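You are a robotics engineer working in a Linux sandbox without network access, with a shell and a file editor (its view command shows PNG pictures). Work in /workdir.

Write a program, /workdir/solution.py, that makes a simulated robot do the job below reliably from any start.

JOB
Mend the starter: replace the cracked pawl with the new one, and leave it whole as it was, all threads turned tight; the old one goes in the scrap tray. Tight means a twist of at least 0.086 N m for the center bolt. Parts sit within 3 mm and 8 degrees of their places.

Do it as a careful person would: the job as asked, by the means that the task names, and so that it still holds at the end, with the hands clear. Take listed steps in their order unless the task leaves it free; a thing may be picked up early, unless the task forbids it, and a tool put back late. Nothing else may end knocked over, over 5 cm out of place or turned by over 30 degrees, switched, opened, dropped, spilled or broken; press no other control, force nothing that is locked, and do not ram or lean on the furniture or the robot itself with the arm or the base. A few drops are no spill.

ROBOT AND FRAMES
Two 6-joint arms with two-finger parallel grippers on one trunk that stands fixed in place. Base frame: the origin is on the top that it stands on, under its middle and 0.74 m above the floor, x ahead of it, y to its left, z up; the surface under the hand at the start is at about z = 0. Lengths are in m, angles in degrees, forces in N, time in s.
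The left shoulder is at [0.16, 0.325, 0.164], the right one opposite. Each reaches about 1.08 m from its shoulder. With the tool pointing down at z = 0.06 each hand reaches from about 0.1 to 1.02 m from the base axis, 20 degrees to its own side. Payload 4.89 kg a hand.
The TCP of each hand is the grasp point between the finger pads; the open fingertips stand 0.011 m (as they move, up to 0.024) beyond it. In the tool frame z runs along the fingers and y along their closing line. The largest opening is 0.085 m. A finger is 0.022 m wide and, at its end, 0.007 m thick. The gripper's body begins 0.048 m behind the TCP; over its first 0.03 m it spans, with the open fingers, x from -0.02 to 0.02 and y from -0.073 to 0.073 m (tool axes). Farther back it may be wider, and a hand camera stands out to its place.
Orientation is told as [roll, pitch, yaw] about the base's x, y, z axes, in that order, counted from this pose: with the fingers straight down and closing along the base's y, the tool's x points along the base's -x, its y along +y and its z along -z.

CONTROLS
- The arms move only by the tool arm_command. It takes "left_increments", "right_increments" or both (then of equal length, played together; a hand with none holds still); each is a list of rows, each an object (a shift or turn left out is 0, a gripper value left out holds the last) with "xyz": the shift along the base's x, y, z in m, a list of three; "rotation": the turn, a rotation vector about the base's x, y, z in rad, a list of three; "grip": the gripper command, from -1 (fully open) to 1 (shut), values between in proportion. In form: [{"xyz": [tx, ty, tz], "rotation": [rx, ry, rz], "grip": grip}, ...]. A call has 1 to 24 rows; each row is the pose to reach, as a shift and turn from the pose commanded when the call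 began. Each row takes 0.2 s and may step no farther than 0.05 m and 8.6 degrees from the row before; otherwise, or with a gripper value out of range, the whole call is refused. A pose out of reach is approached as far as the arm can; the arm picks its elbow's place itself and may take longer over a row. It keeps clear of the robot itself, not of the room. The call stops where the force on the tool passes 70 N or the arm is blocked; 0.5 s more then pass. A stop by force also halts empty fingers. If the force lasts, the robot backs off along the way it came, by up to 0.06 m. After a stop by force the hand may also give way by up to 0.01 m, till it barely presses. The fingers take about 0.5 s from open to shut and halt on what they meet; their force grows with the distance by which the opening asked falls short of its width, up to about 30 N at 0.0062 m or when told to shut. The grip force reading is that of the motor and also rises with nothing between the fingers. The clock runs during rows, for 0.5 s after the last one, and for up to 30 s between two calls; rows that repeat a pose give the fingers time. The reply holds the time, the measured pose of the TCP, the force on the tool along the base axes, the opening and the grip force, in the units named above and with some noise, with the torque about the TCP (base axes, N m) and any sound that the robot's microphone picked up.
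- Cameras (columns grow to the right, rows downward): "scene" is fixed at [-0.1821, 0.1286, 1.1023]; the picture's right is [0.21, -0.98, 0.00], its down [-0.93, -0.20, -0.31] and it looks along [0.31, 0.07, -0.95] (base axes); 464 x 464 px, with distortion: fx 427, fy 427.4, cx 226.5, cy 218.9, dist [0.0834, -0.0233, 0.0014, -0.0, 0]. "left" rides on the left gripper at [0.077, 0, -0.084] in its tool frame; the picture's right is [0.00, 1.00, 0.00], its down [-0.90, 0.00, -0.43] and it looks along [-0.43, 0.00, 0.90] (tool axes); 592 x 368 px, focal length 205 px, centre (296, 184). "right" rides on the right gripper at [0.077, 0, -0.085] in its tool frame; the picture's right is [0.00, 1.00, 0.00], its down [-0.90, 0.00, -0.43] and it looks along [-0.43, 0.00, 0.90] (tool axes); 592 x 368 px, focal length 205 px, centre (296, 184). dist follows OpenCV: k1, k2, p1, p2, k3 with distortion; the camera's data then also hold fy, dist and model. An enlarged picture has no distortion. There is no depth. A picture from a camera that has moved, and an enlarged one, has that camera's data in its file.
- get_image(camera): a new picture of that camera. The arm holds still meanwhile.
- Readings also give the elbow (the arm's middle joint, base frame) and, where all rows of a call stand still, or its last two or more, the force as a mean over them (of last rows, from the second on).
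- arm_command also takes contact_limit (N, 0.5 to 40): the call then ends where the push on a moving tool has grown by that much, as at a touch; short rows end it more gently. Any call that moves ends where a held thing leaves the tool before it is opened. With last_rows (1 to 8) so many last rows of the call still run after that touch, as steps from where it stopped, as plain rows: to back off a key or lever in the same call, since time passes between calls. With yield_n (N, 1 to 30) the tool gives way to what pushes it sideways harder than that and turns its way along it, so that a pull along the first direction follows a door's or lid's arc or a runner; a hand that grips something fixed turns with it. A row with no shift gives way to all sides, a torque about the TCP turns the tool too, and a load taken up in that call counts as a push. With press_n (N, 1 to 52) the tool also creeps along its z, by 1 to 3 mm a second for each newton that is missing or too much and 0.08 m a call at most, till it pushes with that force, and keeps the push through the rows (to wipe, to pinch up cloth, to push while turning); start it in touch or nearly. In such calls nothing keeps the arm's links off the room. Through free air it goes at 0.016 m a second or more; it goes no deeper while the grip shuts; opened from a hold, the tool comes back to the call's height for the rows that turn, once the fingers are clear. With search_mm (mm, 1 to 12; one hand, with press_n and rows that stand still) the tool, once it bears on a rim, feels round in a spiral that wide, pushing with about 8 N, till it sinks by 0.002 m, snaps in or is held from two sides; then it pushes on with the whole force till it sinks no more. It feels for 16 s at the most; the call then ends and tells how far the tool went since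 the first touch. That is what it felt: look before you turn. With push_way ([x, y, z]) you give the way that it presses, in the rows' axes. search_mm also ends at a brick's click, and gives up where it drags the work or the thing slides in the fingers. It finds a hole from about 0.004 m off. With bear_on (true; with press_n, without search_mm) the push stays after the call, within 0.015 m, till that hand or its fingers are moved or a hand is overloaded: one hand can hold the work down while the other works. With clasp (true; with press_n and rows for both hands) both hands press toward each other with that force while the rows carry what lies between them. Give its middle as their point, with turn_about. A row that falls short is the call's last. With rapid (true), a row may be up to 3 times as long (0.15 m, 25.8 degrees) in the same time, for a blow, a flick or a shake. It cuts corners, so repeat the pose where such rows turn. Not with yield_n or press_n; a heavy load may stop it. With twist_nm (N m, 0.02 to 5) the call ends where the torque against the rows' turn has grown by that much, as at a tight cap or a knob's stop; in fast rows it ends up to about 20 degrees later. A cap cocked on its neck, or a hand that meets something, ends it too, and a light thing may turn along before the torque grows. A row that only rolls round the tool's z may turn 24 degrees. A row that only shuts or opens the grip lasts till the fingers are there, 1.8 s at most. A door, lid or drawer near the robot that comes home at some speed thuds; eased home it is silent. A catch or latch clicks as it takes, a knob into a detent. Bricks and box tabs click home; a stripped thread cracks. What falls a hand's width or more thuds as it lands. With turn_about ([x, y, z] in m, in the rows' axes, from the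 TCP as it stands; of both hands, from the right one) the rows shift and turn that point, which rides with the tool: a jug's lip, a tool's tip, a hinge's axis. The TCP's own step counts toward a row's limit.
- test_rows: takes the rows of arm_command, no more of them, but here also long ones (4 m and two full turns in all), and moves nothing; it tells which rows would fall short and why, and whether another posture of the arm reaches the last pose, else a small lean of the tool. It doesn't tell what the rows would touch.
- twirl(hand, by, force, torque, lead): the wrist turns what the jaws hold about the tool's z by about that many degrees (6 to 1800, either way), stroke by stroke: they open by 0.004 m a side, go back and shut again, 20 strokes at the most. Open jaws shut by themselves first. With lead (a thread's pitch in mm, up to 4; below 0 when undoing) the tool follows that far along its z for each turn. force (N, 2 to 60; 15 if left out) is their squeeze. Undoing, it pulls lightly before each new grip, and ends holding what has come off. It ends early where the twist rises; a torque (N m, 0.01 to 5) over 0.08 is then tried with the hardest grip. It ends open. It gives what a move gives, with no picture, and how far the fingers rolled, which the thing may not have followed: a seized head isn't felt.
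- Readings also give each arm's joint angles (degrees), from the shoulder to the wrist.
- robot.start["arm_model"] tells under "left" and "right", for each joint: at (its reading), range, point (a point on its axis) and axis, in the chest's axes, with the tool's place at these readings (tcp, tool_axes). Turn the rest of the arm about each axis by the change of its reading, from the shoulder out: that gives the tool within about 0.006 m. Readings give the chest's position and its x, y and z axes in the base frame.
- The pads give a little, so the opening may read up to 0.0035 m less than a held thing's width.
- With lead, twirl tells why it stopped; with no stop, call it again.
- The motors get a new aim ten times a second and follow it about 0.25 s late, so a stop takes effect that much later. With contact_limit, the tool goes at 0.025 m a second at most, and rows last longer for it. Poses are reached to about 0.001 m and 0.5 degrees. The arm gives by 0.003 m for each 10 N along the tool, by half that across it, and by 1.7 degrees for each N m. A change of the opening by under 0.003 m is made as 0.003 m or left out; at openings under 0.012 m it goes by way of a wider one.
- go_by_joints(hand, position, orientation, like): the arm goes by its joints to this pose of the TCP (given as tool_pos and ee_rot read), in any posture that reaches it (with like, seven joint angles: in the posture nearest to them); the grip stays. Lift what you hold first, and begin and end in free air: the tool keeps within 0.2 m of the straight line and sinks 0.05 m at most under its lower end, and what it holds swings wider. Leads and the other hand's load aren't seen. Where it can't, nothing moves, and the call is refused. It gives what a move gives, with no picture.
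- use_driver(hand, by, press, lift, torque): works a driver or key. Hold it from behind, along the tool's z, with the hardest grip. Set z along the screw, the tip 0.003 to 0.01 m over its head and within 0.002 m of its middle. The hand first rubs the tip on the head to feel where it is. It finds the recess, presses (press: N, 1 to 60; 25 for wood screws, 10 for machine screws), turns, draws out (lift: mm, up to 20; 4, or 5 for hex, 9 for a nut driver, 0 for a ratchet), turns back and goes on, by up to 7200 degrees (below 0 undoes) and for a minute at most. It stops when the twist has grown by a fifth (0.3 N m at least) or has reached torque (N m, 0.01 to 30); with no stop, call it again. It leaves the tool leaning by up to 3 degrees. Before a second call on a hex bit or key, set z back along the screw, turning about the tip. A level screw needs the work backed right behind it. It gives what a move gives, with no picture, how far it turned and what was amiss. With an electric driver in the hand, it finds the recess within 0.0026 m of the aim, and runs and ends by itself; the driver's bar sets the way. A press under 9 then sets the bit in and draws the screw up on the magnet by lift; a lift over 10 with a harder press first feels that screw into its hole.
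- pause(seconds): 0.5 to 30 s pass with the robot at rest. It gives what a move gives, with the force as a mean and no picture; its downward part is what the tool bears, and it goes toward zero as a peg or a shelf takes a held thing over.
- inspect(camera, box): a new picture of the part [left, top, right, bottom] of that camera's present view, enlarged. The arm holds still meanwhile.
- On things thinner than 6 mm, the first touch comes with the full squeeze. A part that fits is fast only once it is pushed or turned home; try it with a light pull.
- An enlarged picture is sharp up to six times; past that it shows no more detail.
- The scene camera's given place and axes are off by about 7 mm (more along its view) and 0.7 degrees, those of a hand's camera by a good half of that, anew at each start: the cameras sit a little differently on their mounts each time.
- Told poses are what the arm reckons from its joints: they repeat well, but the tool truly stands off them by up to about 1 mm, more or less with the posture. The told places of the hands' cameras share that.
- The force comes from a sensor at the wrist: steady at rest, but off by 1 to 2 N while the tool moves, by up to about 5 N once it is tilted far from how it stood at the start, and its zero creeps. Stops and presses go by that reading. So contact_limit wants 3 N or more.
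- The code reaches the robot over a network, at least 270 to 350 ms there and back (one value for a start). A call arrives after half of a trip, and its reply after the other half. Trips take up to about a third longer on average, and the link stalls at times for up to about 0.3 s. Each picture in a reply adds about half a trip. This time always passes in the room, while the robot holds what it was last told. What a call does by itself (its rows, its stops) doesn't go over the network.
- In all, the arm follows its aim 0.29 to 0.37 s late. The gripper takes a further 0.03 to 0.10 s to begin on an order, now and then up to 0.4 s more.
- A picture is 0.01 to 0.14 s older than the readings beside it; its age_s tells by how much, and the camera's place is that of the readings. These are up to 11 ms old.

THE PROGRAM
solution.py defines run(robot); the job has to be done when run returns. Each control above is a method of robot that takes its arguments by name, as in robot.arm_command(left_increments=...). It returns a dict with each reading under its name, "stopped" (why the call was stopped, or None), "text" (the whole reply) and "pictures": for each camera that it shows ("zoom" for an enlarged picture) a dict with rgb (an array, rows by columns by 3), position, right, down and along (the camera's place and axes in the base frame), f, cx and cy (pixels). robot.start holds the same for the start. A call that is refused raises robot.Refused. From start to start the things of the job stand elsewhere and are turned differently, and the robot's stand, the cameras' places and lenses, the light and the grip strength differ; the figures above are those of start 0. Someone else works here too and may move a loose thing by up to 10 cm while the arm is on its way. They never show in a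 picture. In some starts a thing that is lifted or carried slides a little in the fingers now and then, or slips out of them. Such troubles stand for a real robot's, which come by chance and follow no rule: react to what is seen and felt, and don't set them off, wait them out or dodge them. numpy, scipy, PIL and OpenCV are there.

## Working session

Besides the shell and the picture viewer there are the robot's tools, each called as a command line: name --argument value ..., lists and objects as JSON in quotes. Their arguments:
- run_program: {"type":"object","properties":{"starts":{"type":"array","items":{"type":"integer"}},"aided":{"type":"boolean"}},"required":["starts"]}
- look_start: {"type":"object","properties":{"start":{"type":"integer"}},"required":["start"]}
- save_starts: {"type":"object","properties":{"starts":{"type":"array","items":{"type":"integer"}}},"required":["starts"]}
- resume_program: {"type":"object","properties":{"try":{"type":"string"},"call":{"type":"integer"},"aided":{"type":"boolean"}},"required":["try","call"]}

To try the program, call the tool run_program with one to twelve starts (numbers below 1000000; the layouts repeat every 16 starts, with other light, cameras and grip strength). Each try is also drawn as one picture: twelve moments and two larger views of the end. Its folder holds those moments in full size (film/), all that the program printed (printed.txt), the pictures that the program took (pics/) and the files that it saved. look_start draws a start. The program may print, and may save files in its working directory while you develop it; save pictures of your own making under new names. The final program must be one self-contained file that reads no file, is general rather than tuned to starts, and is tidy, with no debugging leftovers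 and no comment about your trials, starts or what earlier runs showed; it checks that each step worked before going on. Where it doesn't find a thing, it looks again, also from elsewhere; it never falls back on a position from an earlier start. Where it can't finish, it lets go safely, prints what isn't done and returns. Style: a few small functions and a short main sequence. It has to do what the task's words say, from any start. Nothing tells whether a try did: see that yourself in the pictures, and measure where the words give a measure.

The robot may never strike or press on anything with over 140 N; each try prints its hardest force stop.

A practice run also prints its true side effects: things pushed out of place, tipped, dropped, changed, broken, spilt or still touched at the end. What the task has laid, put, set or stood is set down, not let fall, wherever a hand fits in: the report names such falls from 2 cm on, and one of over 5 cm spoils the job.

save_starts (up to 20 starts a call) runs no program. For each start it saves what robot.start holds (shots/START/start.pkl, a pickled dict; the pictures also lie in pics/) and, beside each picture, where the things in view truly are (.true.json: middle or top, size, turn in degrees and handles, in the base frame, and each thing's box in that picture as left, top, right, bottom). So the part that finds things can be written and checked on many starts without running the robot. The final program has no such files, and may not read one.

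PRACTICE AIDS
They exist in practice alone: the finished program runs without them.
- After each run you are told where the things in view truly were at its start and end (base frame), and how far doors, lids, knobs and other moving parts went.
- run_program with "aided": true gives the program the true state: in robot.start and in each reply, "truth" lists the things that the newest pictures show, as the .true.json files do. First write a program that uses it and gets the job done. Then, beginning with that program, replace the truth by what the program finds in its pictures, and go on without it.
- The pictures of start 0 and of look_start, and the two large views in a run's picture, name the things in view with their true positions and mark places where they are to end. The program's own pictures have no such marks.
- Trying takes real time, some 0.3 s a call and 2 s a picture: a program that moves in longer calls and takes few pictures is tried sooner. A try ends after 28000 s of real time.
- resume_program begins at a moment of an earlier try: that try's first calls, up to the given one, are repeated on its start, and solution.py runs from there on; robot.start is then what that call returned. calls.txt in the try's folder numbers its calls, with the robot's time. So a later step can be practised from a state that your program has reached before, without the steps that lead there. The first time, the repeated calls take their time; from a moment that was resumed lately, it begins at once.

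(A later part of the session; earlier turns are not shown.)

View /workdir/m.png

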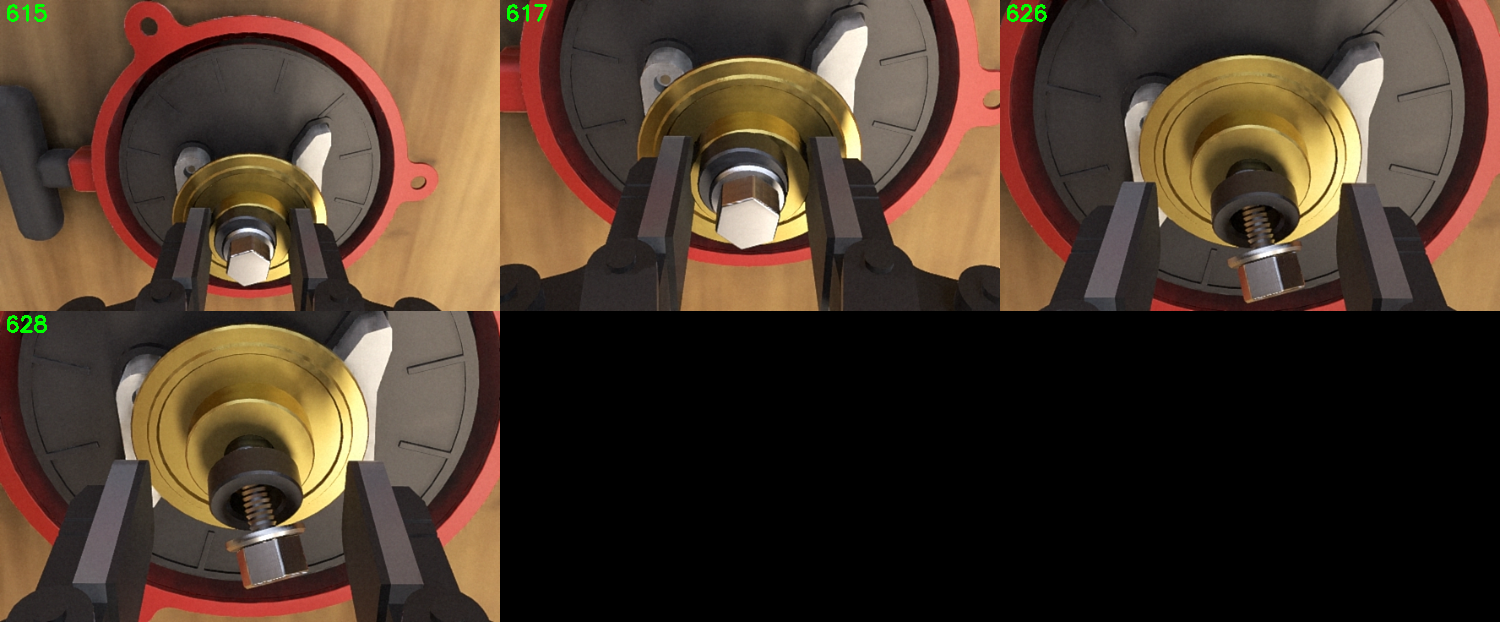

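```bash
cd /workdir; ls; wc -l src/*.py; cmp solution.py solution_035.py && echo same
```

```text
bundle.pkl
bundle.py
dev.py
e1.py
e10.py
e11.py
e12.py
e13.py
e2.py
e3.py
e4.py
e5.py
e6.py
e7.py
e8.py
e9.py
ed.py
geo.py
lg.sh
lib0.py
log.txt
m.png
m2.png
m_scene.png
mk.sh
mont.py
mount8.npy
off.py
p1.py
p2.py
p3.py
p4.py
pics
pl33.pkl
pl48.pkl
pl50.pkl
pl51.pkl
pl52.pkl
pl53.pkl
pl55.pkl
pl56.pkl
pl57.pkl
pl59.pkl
pl61.pkl
pl62.pkl
pv.py
runs
sets.pkl
shots
solution.py
solution_035.py
sq.sh
src
src_v0
src_v1
src_v2
src_v3
src_v4
st.py
start0
sv.py
t1.py
t10.py
t11.py
t12.py
t13.py
t14.py
t15.py
t16.py
t17.py
t18.py
t19.py
t2.py
t20.py
t21.py
t22.py
t23.py
t24.py
t25.py
t26.py
t27.py
t3.py
t4.py
t5.py
t6.py
t7.py
t8.py
t9.py
  137 src/a_geo.py
  110 src/b_shapes.py
  173 src/c_vision.py
  216 src/d_hand.py
   95 src/dbg.py
  537 src/e_job.py
 1268 total
same
```

```bash
cd /workdir; cat src/e_job.py
```

```text
# ---------------------------------------------------------------- finding things

FLAT = (1.5 * MM, 1.5 * MM, 0.2 * MM, 4, 0.3, 0.3)      # how far a first guess may be off
LEANING = (3 * MM, 3 * MM, 5 * MM, 8, 10, 10)
PATIENCE = 2000     # after so many seconds no wide search is begun


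def lies_flat(thing, T):
    return tilt_of(T) < 3 and thing.foot(T)[2, 3] < 0.003


def sits(part, T, seat):
    return tilt_of(T) < 5 and norm((part.foot(T) - seat)[:3, 3]) < 0.002


class Bench:
    """Where the things are, and which hand works among them; the other one is parked."""

    def __init__(self, robot):
        self.robot, self.places, self.held, self.mishaps = robot, {}, None, 0
        self.hand, self.idle = (Hand(robot, name, self.places) for name in ('left', 'right'))
        self.surveys = []               # the pictures of each look over the whole bench

    def use(self, hand):
        if hand is self.idle:
            self.hand.park()
            self.hand, self.idle = self.idle, self.hand
        if hand.mount is CAMERA:
            hand.travel(hand.lookout)
            hand.calibrate()

    def either_hand(self):
        for hand in (self.hand, self.idle):
            self.use(hand)
            yield hand

    def survey(self, things):
        """Looks over the whole bench and notes roughly where these things are."""
        for hand in sorted((self.hand, self.idle), key=lambda hand: -hand.side * hand.pose[1, 3]):
            hand.park()
        views = [View(self.robot.inspect(camera='scene', box=[0, 0, 464, 464])['pictures']['zoom'])]
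        across = spot(views, STARTER)[1, 3] * self.hand.side < 0
        self.use(self.hand if across else self.idle)
        self.hand.jaws(0)
        for turn in (0, 90, 180):
            self.hand.travel(self.hand.lookout @ pose(yaw=turn * self.hand.side))
            views.append(self.hand.look(self.hand.pose[:3, 3] * (1, 1, 0), 1))
        self.surveys.append(views)
        for thing in things:
            self.note(thing, spot(views, thing) @ pose(yaw=yaw_of(self.places.get(thing, pose()))))

    def strays(self):
        """Where the bench was bare at the first survey and is not at the last, though nothing is known there."""
        spots, patch = grid((0.1, 0, 0), 0.35, 0.004), at(np.vstack([circle(radius, 8) for radius in (2, 5, 8)]), 4)
        first, last = (np.max([view.share('bare', spots, patch) for view in self.surveys[i]], 0) for i in (0, -1))
        change, found = (first - last) * (abs(spots[:, 0] - 0.1) < 0.25), []
        for thing, T in self.places.items():
            change[thing.distance(T, spots + (0, 0, 0.006)) < 0.004] = 0
        while len(found) < 5 and change.max() > 0.2:
            found.append(pose(*spots[change.argmax()]))
            change[norm(spots - spots[change.argmax()], axis=1) < 0.04] = 0
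        return found

    def load(self, thing):
        """The parts that lie on a thing."""
        T, radius = self.places.get(thing), {STARTER: 0.075, TRAY: 0.06, PLATE: 0.012}.get(thing, 0)
        return [part for part, P in self.others(thing)
                if T is not None and part.grips and apart(P, T) < radius and P[2, 3] > T[2, 3] + 0.007]

    def note(self, thing, T):
        for part in self.load(thing):
            self.places[part] = T @ inv(self.places[thing]) @ self.places[part]
        self.places[thing] = T

    def others(self, thing):
        return [item for item in self.places.items() if item[0] is not thing]

    def accept(self, thing, views, poses, least, *slacks):
        """Notes the pose that fits the pictures, if one does; a later slack has to give a clearly better fit."""
        fits = [best_fit(views, thing, poses, slack, self.others(thing)) for slack in slacks]
        score, T = fits[np.argmax([score - 0.04 * i for i, (score, _) in enumerate(fits)])]
        if score > least:
            self.note(thing, T)
        return score > least

    def see(self, thing, view=None):
        """Measures where exactly a thing is that should be in view; tells whether it is there."""
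        T = self.places[thing]
        view = view or self.hand.look(T[:3, 3], max(thing.radius + 0.012, 0.035))
        turns = {PLATE: [0], WASHER: [0], BOLT: range(-30, 30, 5)}.get(thing, range(-10, 11, 2))
        rests = [pose(yaw=turn) @ pose(*-T[:3, 3]) @ T for turn in turns]
        found = search(view, thing, rests, grid(T[:3, 3], 0.006, MM), MM, self.others(thing))
        return self.accept(thing, [view], [T] + found[:2], 0.75, (MM, MM, 0.2 * MM, 2, 0.3, 0.3))

    def guesses(self, thing, view, centre, half):
        """The likeliest poses of a thing within `half` of the centre, going by one picture."""
        places = grid(centre[:3, 3] * (1, 1, 0), half, 1.5 * MM)
        rests = thing.rests or [pose(yaw=yaw_of(self.places[thing]) + turn) for turn in range(-60, 60, 2)]
        if thing.grips:
            for base, level in ((TRAY, 0.004), (STARTER, 0.026)):
                gap = base.distance(self.places[base], places + (0, 0, 0.002))
                places = np.vstack([places[gap > 0], places[gap < thing.radius / 2] + (0, 0, level)])
            for other, place in self.others(thing):
                if thing is not PLATE and other not in ON_PLATE:
                    places = places[other.distance(place, places + (0, 0, 0.007)) > 0.002]
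        return search(view, thing, rests, places, 1.5 * MM)[:8] if len(places) else []

    def reachable(self, goals, start, widths=(0.085,), part=None, sweep=0):
        """Those poses, the easiest first, that the working hand can get to without meeting a thing."""
        shapes = [fingers_shape(width) for width in widths]
        points = np.vstack([points for fingers in shapes for points in (fingers.points[::3], fingers.corners)])
        balls = np.vstack([np.c_[points, np.full(len(points), MM)], HAND_BALLS[2:], WRIST_BALL])
        free = (T for T in self.hand.ranked(goals, start, sweep)
                if all((other.distance(place, apply(T, balls[:, :3])) > balls[:, 3]).all()
                       for other, place in self.others(part)))
        return (T for T in itertools.islice(free, 8) if self.hand.route(T, sweep) is not None)

    def stand_over(self, place, away_from):
        """Brings a hand to where it looks down on the place from a new side; tells whether one gets there."""
        stations = [pose(*place[:2, 3]) @ T for T in turned([pose(0.035, 0, 0.125)], 30)]
        stations = [T for T in stations if all(apart(T, former) > 0.04 for former in away_from)] or stations
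        for hand in self.either_hand():
            for station in self.reachable(stations, hand.pose):
                hand.jaws(0.085)
                hand.travel(station)
                return True
        return False

    def seek(self, thing, centre, half):
        """Looks for a thing within `half` of the centre: from three sides, unless it is large and lies flat."""
        stations, views = [], []
        if thing in ON_PLATE:
            found = [self.places[PLATE] @ ON_PLATE[thing] @ pose(yaw=yaw) for yaw in range(0, 60, 10)]
        else:
            found = [self.places[thing]]
        while len(views) < 3 and self.stand_over(centre, stations):
            stations.append(self.hand.pose)
            views.append(self.hand.look(centre[:3, 3] * (1, 1, 0), thing.radius + half))
            likely = self.guesses(thing, views[-1], centre, half)
            found += likely
            if likely and thing not in ON_PLATE and self.accept(thing, views[-1:], likely, 0.88, FLAT):
                if lies_flat(thing, self.places[thing]):
                    return True
        return len(views) > 1 and self.accept(thing, views, found, 0.8, FLAT, LEANING)

    def areas(self, thing):
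        """Where to look for a thing, and how widely; the whole round twice, with a new survey between."""
        for _ in range(2):
            believed = self.places.get(thing, self.places.get(PLATE))
            yield believed, 0.05
            if self.hand.reply['clock'] > PATIENCE:
                return
            yield from ((stray, 0.03) for stray in self.strays())
            yield from ((self.places[STARTER], 0.07), (believed, 0.11))
            self.survey([thing] if thing in LOOKS else [])

    def locate(self, thing):
        """Finds a thing and returns its pose."""
        if thing in self.load(STARTER):
            self.locate(STARTER)
            if self.see(thing):
                return self.places[thing]
        for centre, half in self.areas(thing):
            if self.seek(thing, centre, half) and (half < 0.1 or self.seek(thing, self.places[thing], 0.02)):
                return self.places[thing]
        raise Trouble(f'the {thing.name} is not to be found')

    def free_spots(self, part):
        """Places with bare bench to set the part down, turned anew: near it, towards the bench's middle."""
        spots, T = grid((0.1, 0, 0), 0.3, 0.015), self.places[part]
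        patch = at(np.vstack([circle(radius) for radius in range(6, 46, 6)]), 0)
        free = np.max([view.share('bare', spots, patch) for view in self.surveys[-1]], 0) > 0.96
        for stray in self.strays():
            free &= norm(spots - stray[:3, 3], axis=1) > 0.075
        for other, place in self.others(part):
            if other not in self.load(part):
                free &= other.distance(place, spots) > 0.06
        spots = sorted(spots[free], key=lambda spot: norm(spot - (0.18, 0, 0)) + 0.8 * norm(spot - T[:3, 3]))
        return [pose(*spot, yaw_of(T) + turn) for spot in spots[:60:2] for turn in range(45, 316, 30)]


# ---------------------------------------------------------------- handling parts

HOVER = 0.022       # how far above a grip the hand stops to take a close look
PLAY = 0.012        # how much wider than a part the jaws open
SQUEEZE = {PLATE: 0.023}    # a full grip on the plate's hub that cannot close on the washer above it
TIP = 58            # a part that lies on its side falls onto its face when set down at this slant
SLANTED = pose(yaw=90) @ pose(0.0035, 0, 0.0062, pitch=-35) @ pose(z=0.024)     # a grip that rights a lying bolt


def ways_to_move(bench, part, spots, tip, anyhow):
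    """Pairs of the working hand's poses for taking the part and for setting it on one of the spots."""
    T, foot = bench.places[part], part.foot(bench.places[part])
    proper, askew = ([foot @ grip for grip in grips] for grips in (part.grips, turned(part.grips[:1], 15)))
    if part is BOLT and tip and tilt_of(T) < 140:
        proper = [foot @ SLANTED]
    elif tilt_of(T) > LEAN:
        proper = [S for S in proper if abs(S[:3, 1] @ T[:3, 2]) < 0.25 and (not tip or S[:3, 0] @ T[:3, 2] < 0.3)]
    near, widths = bench.hand.pose @ pose(yaw=50 * bench.mishaps), [part.width + PLAY, part.width]
    starts = (bench.reachable(askew, near, widths + [0.025, 0.01], part) if anyhow
              else bench.reachable(proper, near, widths, part))
    for start in starts:
        grip = inv(foot) @ start
        if tip:
            grip = upright(grip) @ pose(pitch=TIP)
            corners = apply(grip @ inv(start) @ T, part.corners)
            lowest = corners[corners[:, 2] < corners[:, 2].min() + 0.0025]
            grip = pose(*-lowest[:, :2].mean(0), 0.003 - lowest[:, 2].min()) @ grip
        for end in itertools.islice(bench.reachable([spot @ grip for spot in spots], start, widths, part), 1):
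            yield start, end


def plan(bench, part, spots, tip=False, anyhow=False):
    """The roomier of the first two ways in which a hand can move the part to one of the spots, or None."""
    for hand in bench.either_hand():
        ways = list(itertools.islice(ways_to_move(bench, part, spots, tip, anyhow), 2))
        if ways:
            return min(ways, key=lambda way: round(sum(hand.crowding(hand.config(T)) for T in way)))


def line_up_stack(hand, goal):
    """Pinches plate, washer and bolt from one stand and crosswise onto one axis; tells whether all were felt."""
    wide, felt = hand.width, True
    for turn in (np.copysign(90, -hand.config(goal)[3]), 0):
        hand.go(above(goal @ pose(yaw=turn), HOVER))
        for height, width in ((0, 0.03), (0.0097, 0.021), (0.019, 0.0135)):
            if hand.feel(above(goal @ pose(yaw=turn), height)) > 0.003:
                return False
            felt &= abs(hand.jaws(0) - width) < 0.003
            hand.jaws(width + PLAY)
        hand.jaws(wide)
    return felt


def pick(bench, part, start):
    """Takes the part with the hand at about `start`, after a close look unless it has tumbled."""
    hand, grip = bench.hand, inv(part.foot(bench.places[part])) @ start
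    hand.jaws(part.width + PLAY)
    hand.travel(above(start, HOVER))
    if tilt_of(bench.places[part]) < 5 and not bench.see(part):
        raise Trouble(f'the {part.name} is not where it was')
    T = bench.places[part]
    goal, askew = part.foot(T) @ grip, not any(np.allclose(grip, proper, atol=0.01) for proper in part.grips)
    if part is PLATE and lies_flat(part, T) and len(bench.load(part)) == 2 and not line_up_stack(hand, goal):
        raise Trouble('the washer or the bolt is not on the plate')
    hand.go(above(goal, 0.014))
    least = 0.008 if askew else part.width - 0.003
    if hand.feel(goal) > 0.003 or not least < hand.jaws(SQUEEZE.get(part, 0)) < part.width + 0.003:
        raise Trouble(f'the {part.name} is not in the jaws')
    hand.held_width, bench.held = hand.width, (part, inv(goal) @ T)
    if hand.feel(above(goal, HOVER), limit=12) > 0.008:
        hand.feel(goal)
        release(bench)
        raise Trouble(f'the {part.name} does not come up')


def aim(bench, base, seat):
    """Looks at the base and the held part; returns the hand's pose that brings the part to the seat."""
    hand, (part, held) = bench.hand, bench.held
    bench.note(part, hand.pose @ held)
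    if not bench.see(base):
        raise Trouble(f'the {base.name} is not where it was')
    bench.note(part, hand.pose @ held)
    if bench.see(part):
        bench.held = part, inv(hand.pose) @ bench.places[part]
    return upright(bench.places[base]) @ seat @ inv(part.foot(bench.places[part])) @ upright(hand.pose)


def put(bench, end):
    """Sets the held part down with the hand at `end`; on the starter or tray it takes aim first."""
    hand, (part, held) = bench.hand, bench.held
    base = next((base for base in (STARTER, TRAY) if apart(end, bench.places[base]) < 0.05), None)
    seat = base and inv(upright(bench.places[base])) @ part.foot(end @ held)
    hand.travel(above(end, HOVER))
    for offset in np.vstack([(0, 0), (0, 0), circle(0.8 * MM, 4)]):
        goal = (aim(bench, base, seat) if base else end) @ pose(*offset)
        if base is STARTER:
            hand.settle(above(goal, 0.018))
        if hand.feel(above(goal, -0.002)) > 0.004 and base is STARTER and part is PLATE:
            hand.follow([hand.aim] * 5, press_n=8, search_mm=2)     # feels for the post
        if (hand.pose - goal)[2, 3] < (0.002 if base is STARTER else 0.005):
            return release(bench)
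        hand.go(above(goal, HOVER))
    raise Trouble(f'the {part.name} does not go down')


def release(bench):
    """Opens the jaws and draws them up."""
    hand = bench.hand
    if bench.held:
        bench.note(bench.held[0], hand.pose @ bench.held[1])
    bench.held = None
    hand.jaws(hand.width + PLAY)
    hand.go(above(hand.pose, HOVER if tilt_of(hand.pose) < 10 else 0.07))


def let_go(bench):
    """After a mishap: sets down whatever is still in the jaws, and looks the bench over."""
    hand = bench.hand
    bench.mishaps += 1
    with contextlib.suppress(Trouble):
        hand.note(bench.robot.pause(seconds=1))
        if hand.held_width:
            part, held = bench.held
            bench.note(part, hand.pose @ held)
            grip = inv(part.foot(bench.places[part])) @ upright(hand.pose)
            ends = [spot @ grip for spot in bench.free_spots(part)]
            for end in itertools.islice(bench.reachable(ends, hand.pose, [hand.width], part), 1):
                hand.travel(above(end, 0.005))
    if hand.held_width or hand.shut and hand.width > 0.005:
        hand.feel(above(hand.pose, 0.02 - hand.pose[2, 3]))
    release(bench)
    hand.rise(CLEAR_Z)
    bench.survey([])


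def bring(bench, part, base, seats, is_there):
    """Brings the part to a seat on the base; by way of the bench if it must be set right or handed over."""
    if base:
        bench.locate(base)
    bench.locate(part)
    for _ in range(8):
        if is_there(bench.places[part]):
            return
        T, way = bench.places[part], None
        spots = [bench.places[base] @ seat for seat in seats] if base else bench.free_spots(part)
        if base in (TRAY, None) or tilt_of(T) < 3 and part not in bench.load(STARTER):
            way = plan(bench, part, spots)
        elif tilt_of(T) > LEAN:
            way = plan(bench, part, spots if part is BOLT and tilt_of(T) < 140 else bench.free_spots(part), tip=True)
        way = way or plan(bench, part, bench.free_spots(part))
        way = way or part not in ON_PLATE and plan(bench, part, bench.free_spots(part), anyhow=True)
        if not way:
            raise Trouble(f'no hand can take the {part.name}')
        pick(bench, part, way[0])
        put(bench, way[1])
        if tilt_of(bench.places[part]) > 5 or not bench.see(part):
            bench.locate(part)
    raise Trouble(f'the {part.name} does not get to its place')


# ---------------------------------------------------------------- the bolt

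TIGHT = 0.12        # N m, with a margin


def touch_bolt(bench, sweep):
    """Sets the shut jaws on the bolt, free to turn by `sweep`; returns how far its head stands proud."""
    starts = [upright(bench.places[STARTER]) @ T for T in turned([pose(z=CLEAR_Z)], 15)]
    for hand in bench.either_hand():
        for start in bench.reachable(starts, hand.pose, sweep=sweep):
            hand.jaws(0.06)
            hand.travel(start)
            if not bench.see(STARTER):
                bench.locate(STARTER)
                raise Trouble('the starter is not where it was')
            hand.jaws(0)
            flush = pose(*bench.places[STARTER][:2, 3], BOLT_TOP + finger_reach(0), yaw_of(start))
            hand.go(above(flush, 0.011))
            hand.feel(above(flush, -0.004))
            return (hand.pose - flush)[2, 3]
    raise Trouble('the bolt is out of reach')


def press_turn(hand, degrees):
    """Turns the touched bolt by bearing on its head, which also pins the starter down.

    The fingertips slip before the thread is strained. Returns how far the wrist turned till the twist was tight.
    """
    start, press = hand.aim, {'press_n': 30, 'bear_on': True}
    hand.follow([hand.aim] * 14, **press)
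    hand.follow([hand.aim @ pose(yaw=yaw) for yaw in np.linspace(0, degrees, 22)], twist_nm=TIGHT, **press)
    free = wrap(yaw_of(hand.pose) - yaw_of(start))
    if abs(degrees - free) > 10:
        hand.follow([hand.aim @ pose(yaw=yaw) for yaw in np.linspace(0, degrees - free, 22)], **press)
    hand.go(above(start @ pose(yaw=degrees), 0.025))
    return abs(free)


def twirl(hand, turns):
    """Takes the touched bolt by its flats and twirls it in, or out; returns what the robot felt."""
    top = hand.aim
    hand.go(above(top, 0.004))
    hand.jaws(0.024)
    hand.feel(above(top, -0.006))
    felt = hand.note(hand.robot.twirl(hand=hand.name, by=360 * turns, lead=np.sign(turns), force=20))
    if felt and hand.width < 0.016:
        hand.feel(above(hand.pose, -0.006))
    hand.jaws(0.03)
    hand.go(pose(*top[:2, 3], CLEAR_Z, yaw_of(hand.pose)))
    return felt or ''


# ---------------------------------------------------------------- the job

def in_stack(bench, part):
    """Whether the washer or the bolt is known to be in its place on the plate."""
    return (part in bench.load(PLATE) and apart(bench.places[part], bench.places[PLATE]) < 0.0045
            and tilt_of(bench.places[part]) < 25)


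def missing_from_plate(bench):
    """Looks at the plate; returns which of the washer and the bolt are not in their places on it."""
    plate, load = bench.places[PLATE], bench.load(PLATE)
    elsewhere = {part: T for part, T in bench.places.items() if part not in load}
    loose = 0.006 * sits(PLATE, plate, bench.places[STARTER] @ PLATE_SEAT)
    bench.places.update({WASHER: plate @ ON_PLATE[WASHER], BOLT: above(plate @ ON_PLATE[BOLT], loose)})
    view = bench.hand.look(bench.places[WASHER][:3, 3], 0.035)
    for part in (BOLT, WASHER):
        if not bench.see(part, view):
            del bench.places[part]
            bench.places.update({part: elsewhere[part]} if part in elsewhere else {})
        if in_stack(bench, BOLT):
            break
    return [part for part in ON_PLATE if not in_stack(bench, part)]


def straighten_stack(bench):
    """Nudges whatever steel lies on the plate back to its middle; tells whether there was any."""
    hand, plate = bench.hand, bench.places[PLATE]
    view = hand.look(plate[:3, 3], 0.035)
    if view.read(view.tints['grey'], apply(plate, at(circle(9), 15))).mean() > 0.15:
        for goal in bench.reachable([plate @ grip for grip in PLATE.grips], hand.pose, [0.06], PLATE):
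            hand.jaws(0.06)
            hand.travel(above(goal, HOVER))
            line_up_stack(hand, goal)
            bench.locate(PLATE)
            return True
    return False


def size_up(bench):
    """find the starter, the new pawl and the tray"""
    bench.places.clear()
    bench.survey(list(LOOKS))
    bench.places[PLATE] = bench.locate(STARTER) @ PLATE_SEAT
    bench.places.update({part: bench.places[PLATE] @ T for part, T in ON_PLATE.items()})


def slacken_bolt(bench):
    """slacken the center bolt"""
    bench.flush = touch_bolt(bench, 60)
    press_turn(bench.hand, 60)


def undo_bolt(bench):
    """unscrew the center bolt"""
    for _ in range(5):
        touch_bolt(bench, 180)
        if 'come off' in twirl(bench.hand, -3.3):
            return bench.places.update({BOLT: above(bench.places[PLATE] @ ON_PLATE[BOLT], 0.006)})
    raise Trouble('the bolt does not come out')


def find_pawls(bench):
    """tell the cracked pawl from the sound one, which is the whiter"""
    starter = bench.locate(STARTER)
    view = bench.hand.look(starter[:3, 3], 0.06)
    toes = np.array([apply(starter @ seat, np.array([0.017, 0.001, 0.012])) for seat in turned([PAWL_SEAT], 60)])
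    turn = 60 * view.read(cv2.blur(view.rgb[..., 2], (7, 7)), toes).argmax()
    half = turn % 120 * 3           # the three ears look alike: it is the pawls that tell the starter's turn
    starter = bench.places[STARTER] = starter @ pose(yaw=turn - half)
    bench.seats = {NEW_PAWL: pose(yaw=half + 180) @ PAWL_SEAT, GOOD_PAWL: pose(yaw=half) @ PAWL_SEAT}
    for pawl, seat in zip((OLD_PAWL, GOOD_PAWL), bench.seats.values()):
        bench.places[pawl] = starter @ seat @ pawl.rests[0]


def lift_plate(bench):
    """set the friction plate aside with its washer and bolt"""
    bring(bench, PLATE, None, [], lambda T: lies_flat(PLATE, T))
    missing = missing_from_plate(bench)
    if missing and straighten_stack(bench):
        missing = missing_from_plate(bench)
    if len(missing) == 2:
        bring(bench, BOLT, None, [], lambda T: apart(T, bench.places[PLATE]) > 0.03)
    for part in missing:
        bring(bench, part, PLATE, turned([pose(z=0.012)], 15), lambda T: in_stack(bench, part))


def scrap_old_pawl(bench):
    """put the cracked pawl in the scrap tray"""
    seats = [pose(x, y, 0.004, yaw) for x in (-0.025, 0, 0.025) for y in (-0.018, 0, 0.018)
             for yaw in range(0, 360, 30)]
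    bring(bench, OLD_PAWL, TRAY, seats, lambda T: OLD_PAWL in bench.load(TRAY) and T[2, 3] < 0.02)


def seat_pawls(bench):
    """set the new pawl on its pin"""
    for pawl, seat in bench.seats.items():
        bring(bench, pawl, STARTER, [seat], lambda T: sits(pawl, T, bench.places[STARTER] @ seat))


def refit_plate(bench):
    """put the friction plate, washer and bolt back"""
    if bench.mishaps:
        lift_plate(bench)
        seat_pawls(bench)
    bring(bench, PLATE, STARTER, turned([PLATE_SEAT], 30),
          lambda T: sits(PLATE, T, bench.places[STARTER] @ PLATE_SEAT))
    if missing_from_plate(bench):
        raise Trouble('the stack came apart')


def tighten_bolt(bench):
    """tighten the center bolt"""
    for _ in range(10):
        proud = touch_bolt(bench, -180) - bench.flush
        if proud > 0.9 * MM:
            twirl(bench.hand, min(proud / MM - 0.4, 3))
        elif press_turn(bench.hand, -150) < 30:
            return
    raise Trouble('the bolt does not get tight')


STEPS = [size_up, slacken_bolt, undo_bolt, find_pawls, lift_plate, scrap_old_pawl, seat_pawls, refit_plate,
         tighten_bolt]


def attempt(bench, step, tries=6):
    """Does a step, again after a mishap; tells whether it is done."""
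    for _ in range(tries):
        try:
            step(bench)
            return True
        except (Trouble, bench.robot.Refused) as trouble:
            print(f'While trying to {step.__doc__}: {trouble}.')
            with contextlib.suppress(Trouble, bench.robot.Refused):
                let_go(bench)
    return False


def run(robot):
    bench = Bench(robot)
    left = list(itertools.dropwhile(lambda step: attempt(bench, step), STEPS))
    with contextlib.suppress(Trouble, robot.Refused):
        bench.hand.park()
    print('Not done: ' + '; '.join(step.__doc__ for step in left) + '.' if left else 'The starter is mended.')
```

```bash
cd /workdir; cat src/a_geo.py src/b_shapes.py
```

```text
"""Replaces the cracked pawl of a recoil starter.

Poses are 4 x 4 matrices in the base frame. A hand's frame stands upright at the TCP: y is the
closing line, the fingers point along -z and the camera rides on the -x side.
"""
import contextlib
import functools
import itertools

import cv2
import numpy as np
from numpy.linalg import inv, norm
from scipy.spatial import ConvexHull
from scipy.spatial.transform import Rotation

MM = 0.001
LEAN = 40           # tilted by more degrees than this, a part has tumbled


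class Trouble(Exception):
    """A step did not work out."""


# ---------------------------------------------------------------- geometry

def pose(x=0.0, y=0.0, z=0.0, yaw=0.0, pitch=0.0, roll=0.0):
    T = np.eye(4)
    T[:3, :3] = Rotation.from_euler('xyz', [roll, pitch, yaw], degrees=True).as_matrix()
    T[:3, 3] = x, y, z
    return T


def apply(T, points):
    return points @ T[:3, :3].T + T[:3, 3]


def yaw_of(T):
    return np.degrees(np.arctan2(T[1, 0], T[0, 0]))


def wrap(angle, period=360):
    return (angle + period / 2) % period - period / 2


def apart(A, B):
    return norm(A[:2, 3] - B[:2, 3])


def tilt_of(T):
    return np.degrees(np.arccos(np.clip(T[2, 2], -1, 1)))


def upright(T):
    return pose(*T[:3, 3], yaw_of(T))


def above(T, height):
    return pose(z=height) @ T


def turned(poses, step):
    """The poses, each turned about the origin's z in steps all the way round."""
    return [pose(yaw=yaw) @ T for T in poses for yaw in range(0, 360, step)]


def circle(radius, n=24, centre=(0, 0), start=0, span=360):
    angles = np.radians(start + np.linspace(0, span, n, endpoint=span < 360))
    return centre + radius * np.c_[np.cos(angles), np.sin(angles)]


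def box(x0, x1, y0, y1):
    return np.array([(x0, y0), (x1, y0), (x1, y1), (x0, y1)], float)


def at(outline, z):
    """A flat outline at height z, from mm to m."""
    return np.c_[outline, np.full(len(outline), z)] * MM


def loop(outline, z):
    return at(np.vstack([outline, outline[:1]]), z)


def prism(outline, bottom, top):
    return np.vstack([at(outline, bottom), at(outline, top)])


def disc(radius, z, centre=(0, 0)):
    """A circle as a chain of chords whose middles lie on it."""
    n = int(12 + 1.2 * radius)
    return loop(circle(radius / np.cos(np.pi / n), n, centre), z)


class Shape:
    """A thing as the edges that show in pictures and the convex solids that it is made of.

    rests: the poses in which it can lie at the origin; grips: the hand's poses to take it, from its foot;
    tint: its colour, which shows from any side at the points of its core.
    """

    def __init__(self, name, lines, solids, spacing=2 * MM, rests=(), width=None, grips=(), tint=None, core=None):
        self.name, self.rests, self.width, self.grips = name, rests, width, grips
        self.tint, self.core = tint, core
        points, ways = [], []
        for a, b in itertools.chain(*(zip(line, line[1:]) for line in lines)):
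            n = max(1, int(norm(b - a) / spacing))
            points += [a + (b - a) * (i + 0.5) / n for i in range(n)]
            ways += [(b - a) / norm(b - a)] * n
        self.points, self.ways = np.array(points), np.array(ways)
        self.corners = np.vstack(solids)
        self.radius = norm(solids[0][:, :2], axis=1).max()
        self.solids = [np.unique(ConvexHull(s).equations.round(6), axis=0) for s in solids]

    def foot(self, T):
        """The frame beneath the shape when it lies at T: upright, unless the shape merely leans."""
        if 5 < tilt_of(T) < LEAN:
            return T @ pose(z=self.corners[:, 2].min())
        return pose(*T[:2, 3], apply(T, self.corners)[:, 2].min(), yaw_of(T))

    def hides(self, T, points, eye):
        """Which of the points the shape, standing at T, hides from the eye."""
        points, eye = apply(inv(T), points), apply(inv(T), eye)
        hidden = np.zeros(len(points), bool)
        for planes in self.solids:
            height = points @ planes[:, :3].T + planes[:, 3] + 0.15 * MM
            climb = (eye - points) @ planes[:, :3].T + 1e-12
            enter = np.where(climb < 0, -height / climb, 0).max(1, initial=0)
            leave = np.where(climb > 0, -height / climb, 1).min(1, initial=1)
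            hidden |= enter < leave
        return hidden

    def distance(self, T, points):
        """About how far outside the shape the points lie."""
        points = apply(inv(T), points)
        return np.min([(points @ s[:, :3].T + s[:, 3]).max(-1) for s in self.solids], 0)


# ---------------------------------------------------------------- the things (outlines in mm)

def starter_shape():
    lines = [disc(65, 29.6), disc(60.2, 26), disc(9.9, 38), disc(5.5, 54)]
    solids = [prism(circle(70), 0, 26), prism(circle(10), 26, 38), prism(circle(5.5), 38, 54),
              prism(box(-10, 10, 68, 98), 0, 22), prism(box(-40, 40, 98, 117), 0, 22)]
    for angle in (-90, 30, 150):
        ear = circle(76.9, 1, start=angle)[0]
        solids += [prism(circle(9, 8, ear), 0, 29)]
        lines += [disc(3.3, 29.6, ear), at(circle(9.25, 8, ear, angle - 70, 140), 29.6),
                  at(circle(70.9, 30, (0, 0), angle + 13, 94), 29.6)]
    return Shape('starter', lines, solids)


def pawl_shape(name, tint):
    """Its x runs from the pivot hole to the tip of the toe, and its origin is in the middle."""
    toe = np.array([(5.05, -2.17), (16.8, -2.3), (22.1, -0.7), (22.25, 0), (19.5, 5), (7.2, 9.7)])
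    heel = np.vstack([toe[-1], circle(7.05, 10, (-15.2, 0), 101.6, 180), toe[0]])
    lines = [prism([corner], -6, 6) for corner in toe[[2, 4, 5]]]
    for z in (-6, 6):
        lines += [loop(np.vstack([heel[1:], toe[1:]]), z), disc(3.1, z, (-15.2, 0))]
    faces = [pose(z=0.006), pose(z=0.006, roll=180), pose(z=0.0088, roll=-90) @ pose(yaw=-6.7),
             pose(z=0.0048, roll=90) @ pose(yaw=-8.5)]
    return Shape(name, lines, [prism(heel, -6, 6), prism(toe, -6, 6)], 1.5 * MM,
                 rests=turned(faces, 8), width=0.0445, grips=turned([pose(z=0.0244, yaw=90)], 180),
                 tint=tint, core=at([(-6, 0), (0, 2), (6, 2), (11, 2), (15, 1)], 0))


def tray_shape():
    rim = np.vstack([circle(10, 4, (55 * x, 40 * y), start, 90)
                     for x, y, start in [(1, 1, 0), (-1, 1, 90), (-1, -1, 180), (1, -1, 270)]])
    walls = [prism(side * wall, 0, 30) for side in (-1, 1)
             for wall in (box(62, 65, -45, 45), box(-60, 60, 47, 50))]
    return Shape('scrap tray', [loop(rim, 30), loop(rim - 3 * np.sign(rim), 30)],
                 [prism(rim, 0, 4)] + walls, 5 * MM, rests=turned([pose()], 4))


def plate_shape():
    lines = [disc(29, 2), disc(22.15, 2.8), disc(14.95, 3.1), disc(15, 11.4)]
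    return Shape('friction plate', lines, [prism(circle(29), 0, 2), prism(circle(14.9), 2, 11.4)],
                 rests=[pose(), pose(z=0.012)] + turned([pose(z=0.007, roll=15)], 40),
                 width=0.03, grips=turned([pose(z=0.0285)], 30))


def washer_shape():
    lines = [disc(10.5, -3.3), disc(10.5, 3.1), disc(6.3, 3.75)]
    return Shape('spacer washer', lines, [prism(circle(10.4), -3.75, 3.1)], MM,
                 rests=[pose(z=0.00375)] + turned([pose(z=0.0105, roll=roll) for roll in (40, 65, 90)], 20),
                 width=0.021, grips=turned([pose(z=0.0262)], 30), tint='grey', core=at(circle(8.4, 8), 0))


def bolt_shape():
    """Its origin is in the middle of the flange, which is where the jaws take it."""
    head = circle(7.3, 6)
    lines = [loop(head, 8.8), disc(9, -0.5), disc(8.7, 0.7), disc(2.6, -19.2)]
    lines += [prism([corner], 1.5, 8.5) for corner in head] + [prism([(x, 0)], -18.5, -1.5) for x in (-2.7, 2.7)]
    solids = [prism(circle(8.7), -0.7, 0.7), prism(head, 0.7, 8.8), prism(circle(2.5), -19.2, -0.7)]
    lying, on_head = [pose(z=0.009, roll=roll) for roll in (80, 105)], [pose(z=0.009, roll=180)]
    return Shape('center bolt', lines, solids, MM, rests=turned(lying, 10) + turned(on_head, 120),
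                 width=0.018, grips=turned([pose(z=0.027)], 30),
                 tint='grey', core=np.vstack([at(circle(1, 2), z) for z in (-4, -8, -12, -16)]))


STARTER, TRAY, PLATE, WASHER, BOLT = starter_shape(), tray_shape(), plate_shape(), washer_shape(), bolt_shape()
OLD_PAWL, NEW_PAWL, GOOD_PAWL = map(pawl_shape, ('cracked pawl', 'new pawl', 'sound pawl'), ('tan', 'white', 'white'))
LEAFLET = Shape('leaflet', [], [np.vstack([at(box(-210, 210, 0, 193), 0), at(box(-210, 210, 130, 140), 265)])])

# Where the parts sit in the starter's frame.
PAWL_SEAT = pose(-0.009, -0.025, 0.026, -11.1) @ pose(0.0152)
PLATE_SEAT = pose(z=0.038)
ON_PLATE = {WASHER: pose(z=0.01575), BOLT: pose(z=0.0202)}
BOLT_TOP = 0.067


def finger_reach(width):
    """How far the fingertips stand beyond the TCP."""
    return np.interp(width, [0, 0.013, 0.03, 0.045, 0.06, 0.073, 0.085],
                     [0.024, 0.0243, 0.0235, 0.0218, 0.0189, 0.0152, 0.0107])


def fingers_shape(width):
    lines, solids = [], [prism(box(-20, 20, -40, 40), 48, 78)]
    tip = -finger_reach(width) / MM
    for side in (-1, 1):
        face, seam, back, link, knuckle = side * (width / MM / 2 + np.array([0.05, 1.57, 6.65, 16, 35]))
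        lines += [MM * np.array(line) + (0, 0, tip * MM) for line in (
            [(-11, seam, 3.1), (-11, back, 3.1), (-11, back, 37), (-11, seam, 37), (-11, seam, 3.1)],
            [(-7, face, -0.4), (7, face, -0.4)], [(11, face, 5), (11, face, 36.9), (11, seam, 36.9)])]
        solids += [prism(box(-11, 11, face, back), tip + 3.1, tip + 36.9),
                   prism(box(-9, 9, face, back), tip, tip + 3.1),
                   prism(box(-7.5, 7.5, back, link), tip + 10, 48),
                   prism(box(-19, 19, back, knuckle), tip + 42, 60)]
    return Shape('fingers', lines, solids, 1 * MM)


# What each thing looks like from afar: (colour, points at which it shows that colour).
PRINTS = np.vstack([circle(38, 8, (-25, 68)), circle(26, 6, (130, 72))]) * MM
BORDER = np.array([(x, 7) for x in range(-195, 196, 39)]
                  + [(x, y) for x in (65, 195) for y in (40, 80, 120)]) * MM
LOOKS = {
    STARTER: [('red', at(circle(67), 28)), ('grey', at(circle(48, 12), 26))],
    TRAY: [('yellow', at(np.vstack([circle(20, 6), circle(45, 12)]), 15)),
           ('wood', at(circle(105, 12), 0))],
    NEW_PAWL: [('white', at(np.vstack([[(0, 0)], circle(4, 4)]), 8)), ('wood', at(circle(36, 16), 0))],
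    LEAFLET: [('white', BORDER @ [(1, 0, 0), (0, 0.45, 0.89)]),
              ('ink', PRINTS @ [(1, 0, 0), (0, 0.45, 0.89)]),
              ('wood', at([(x, -14) for x in range(-195, 196, 39)], 0))],
}
```

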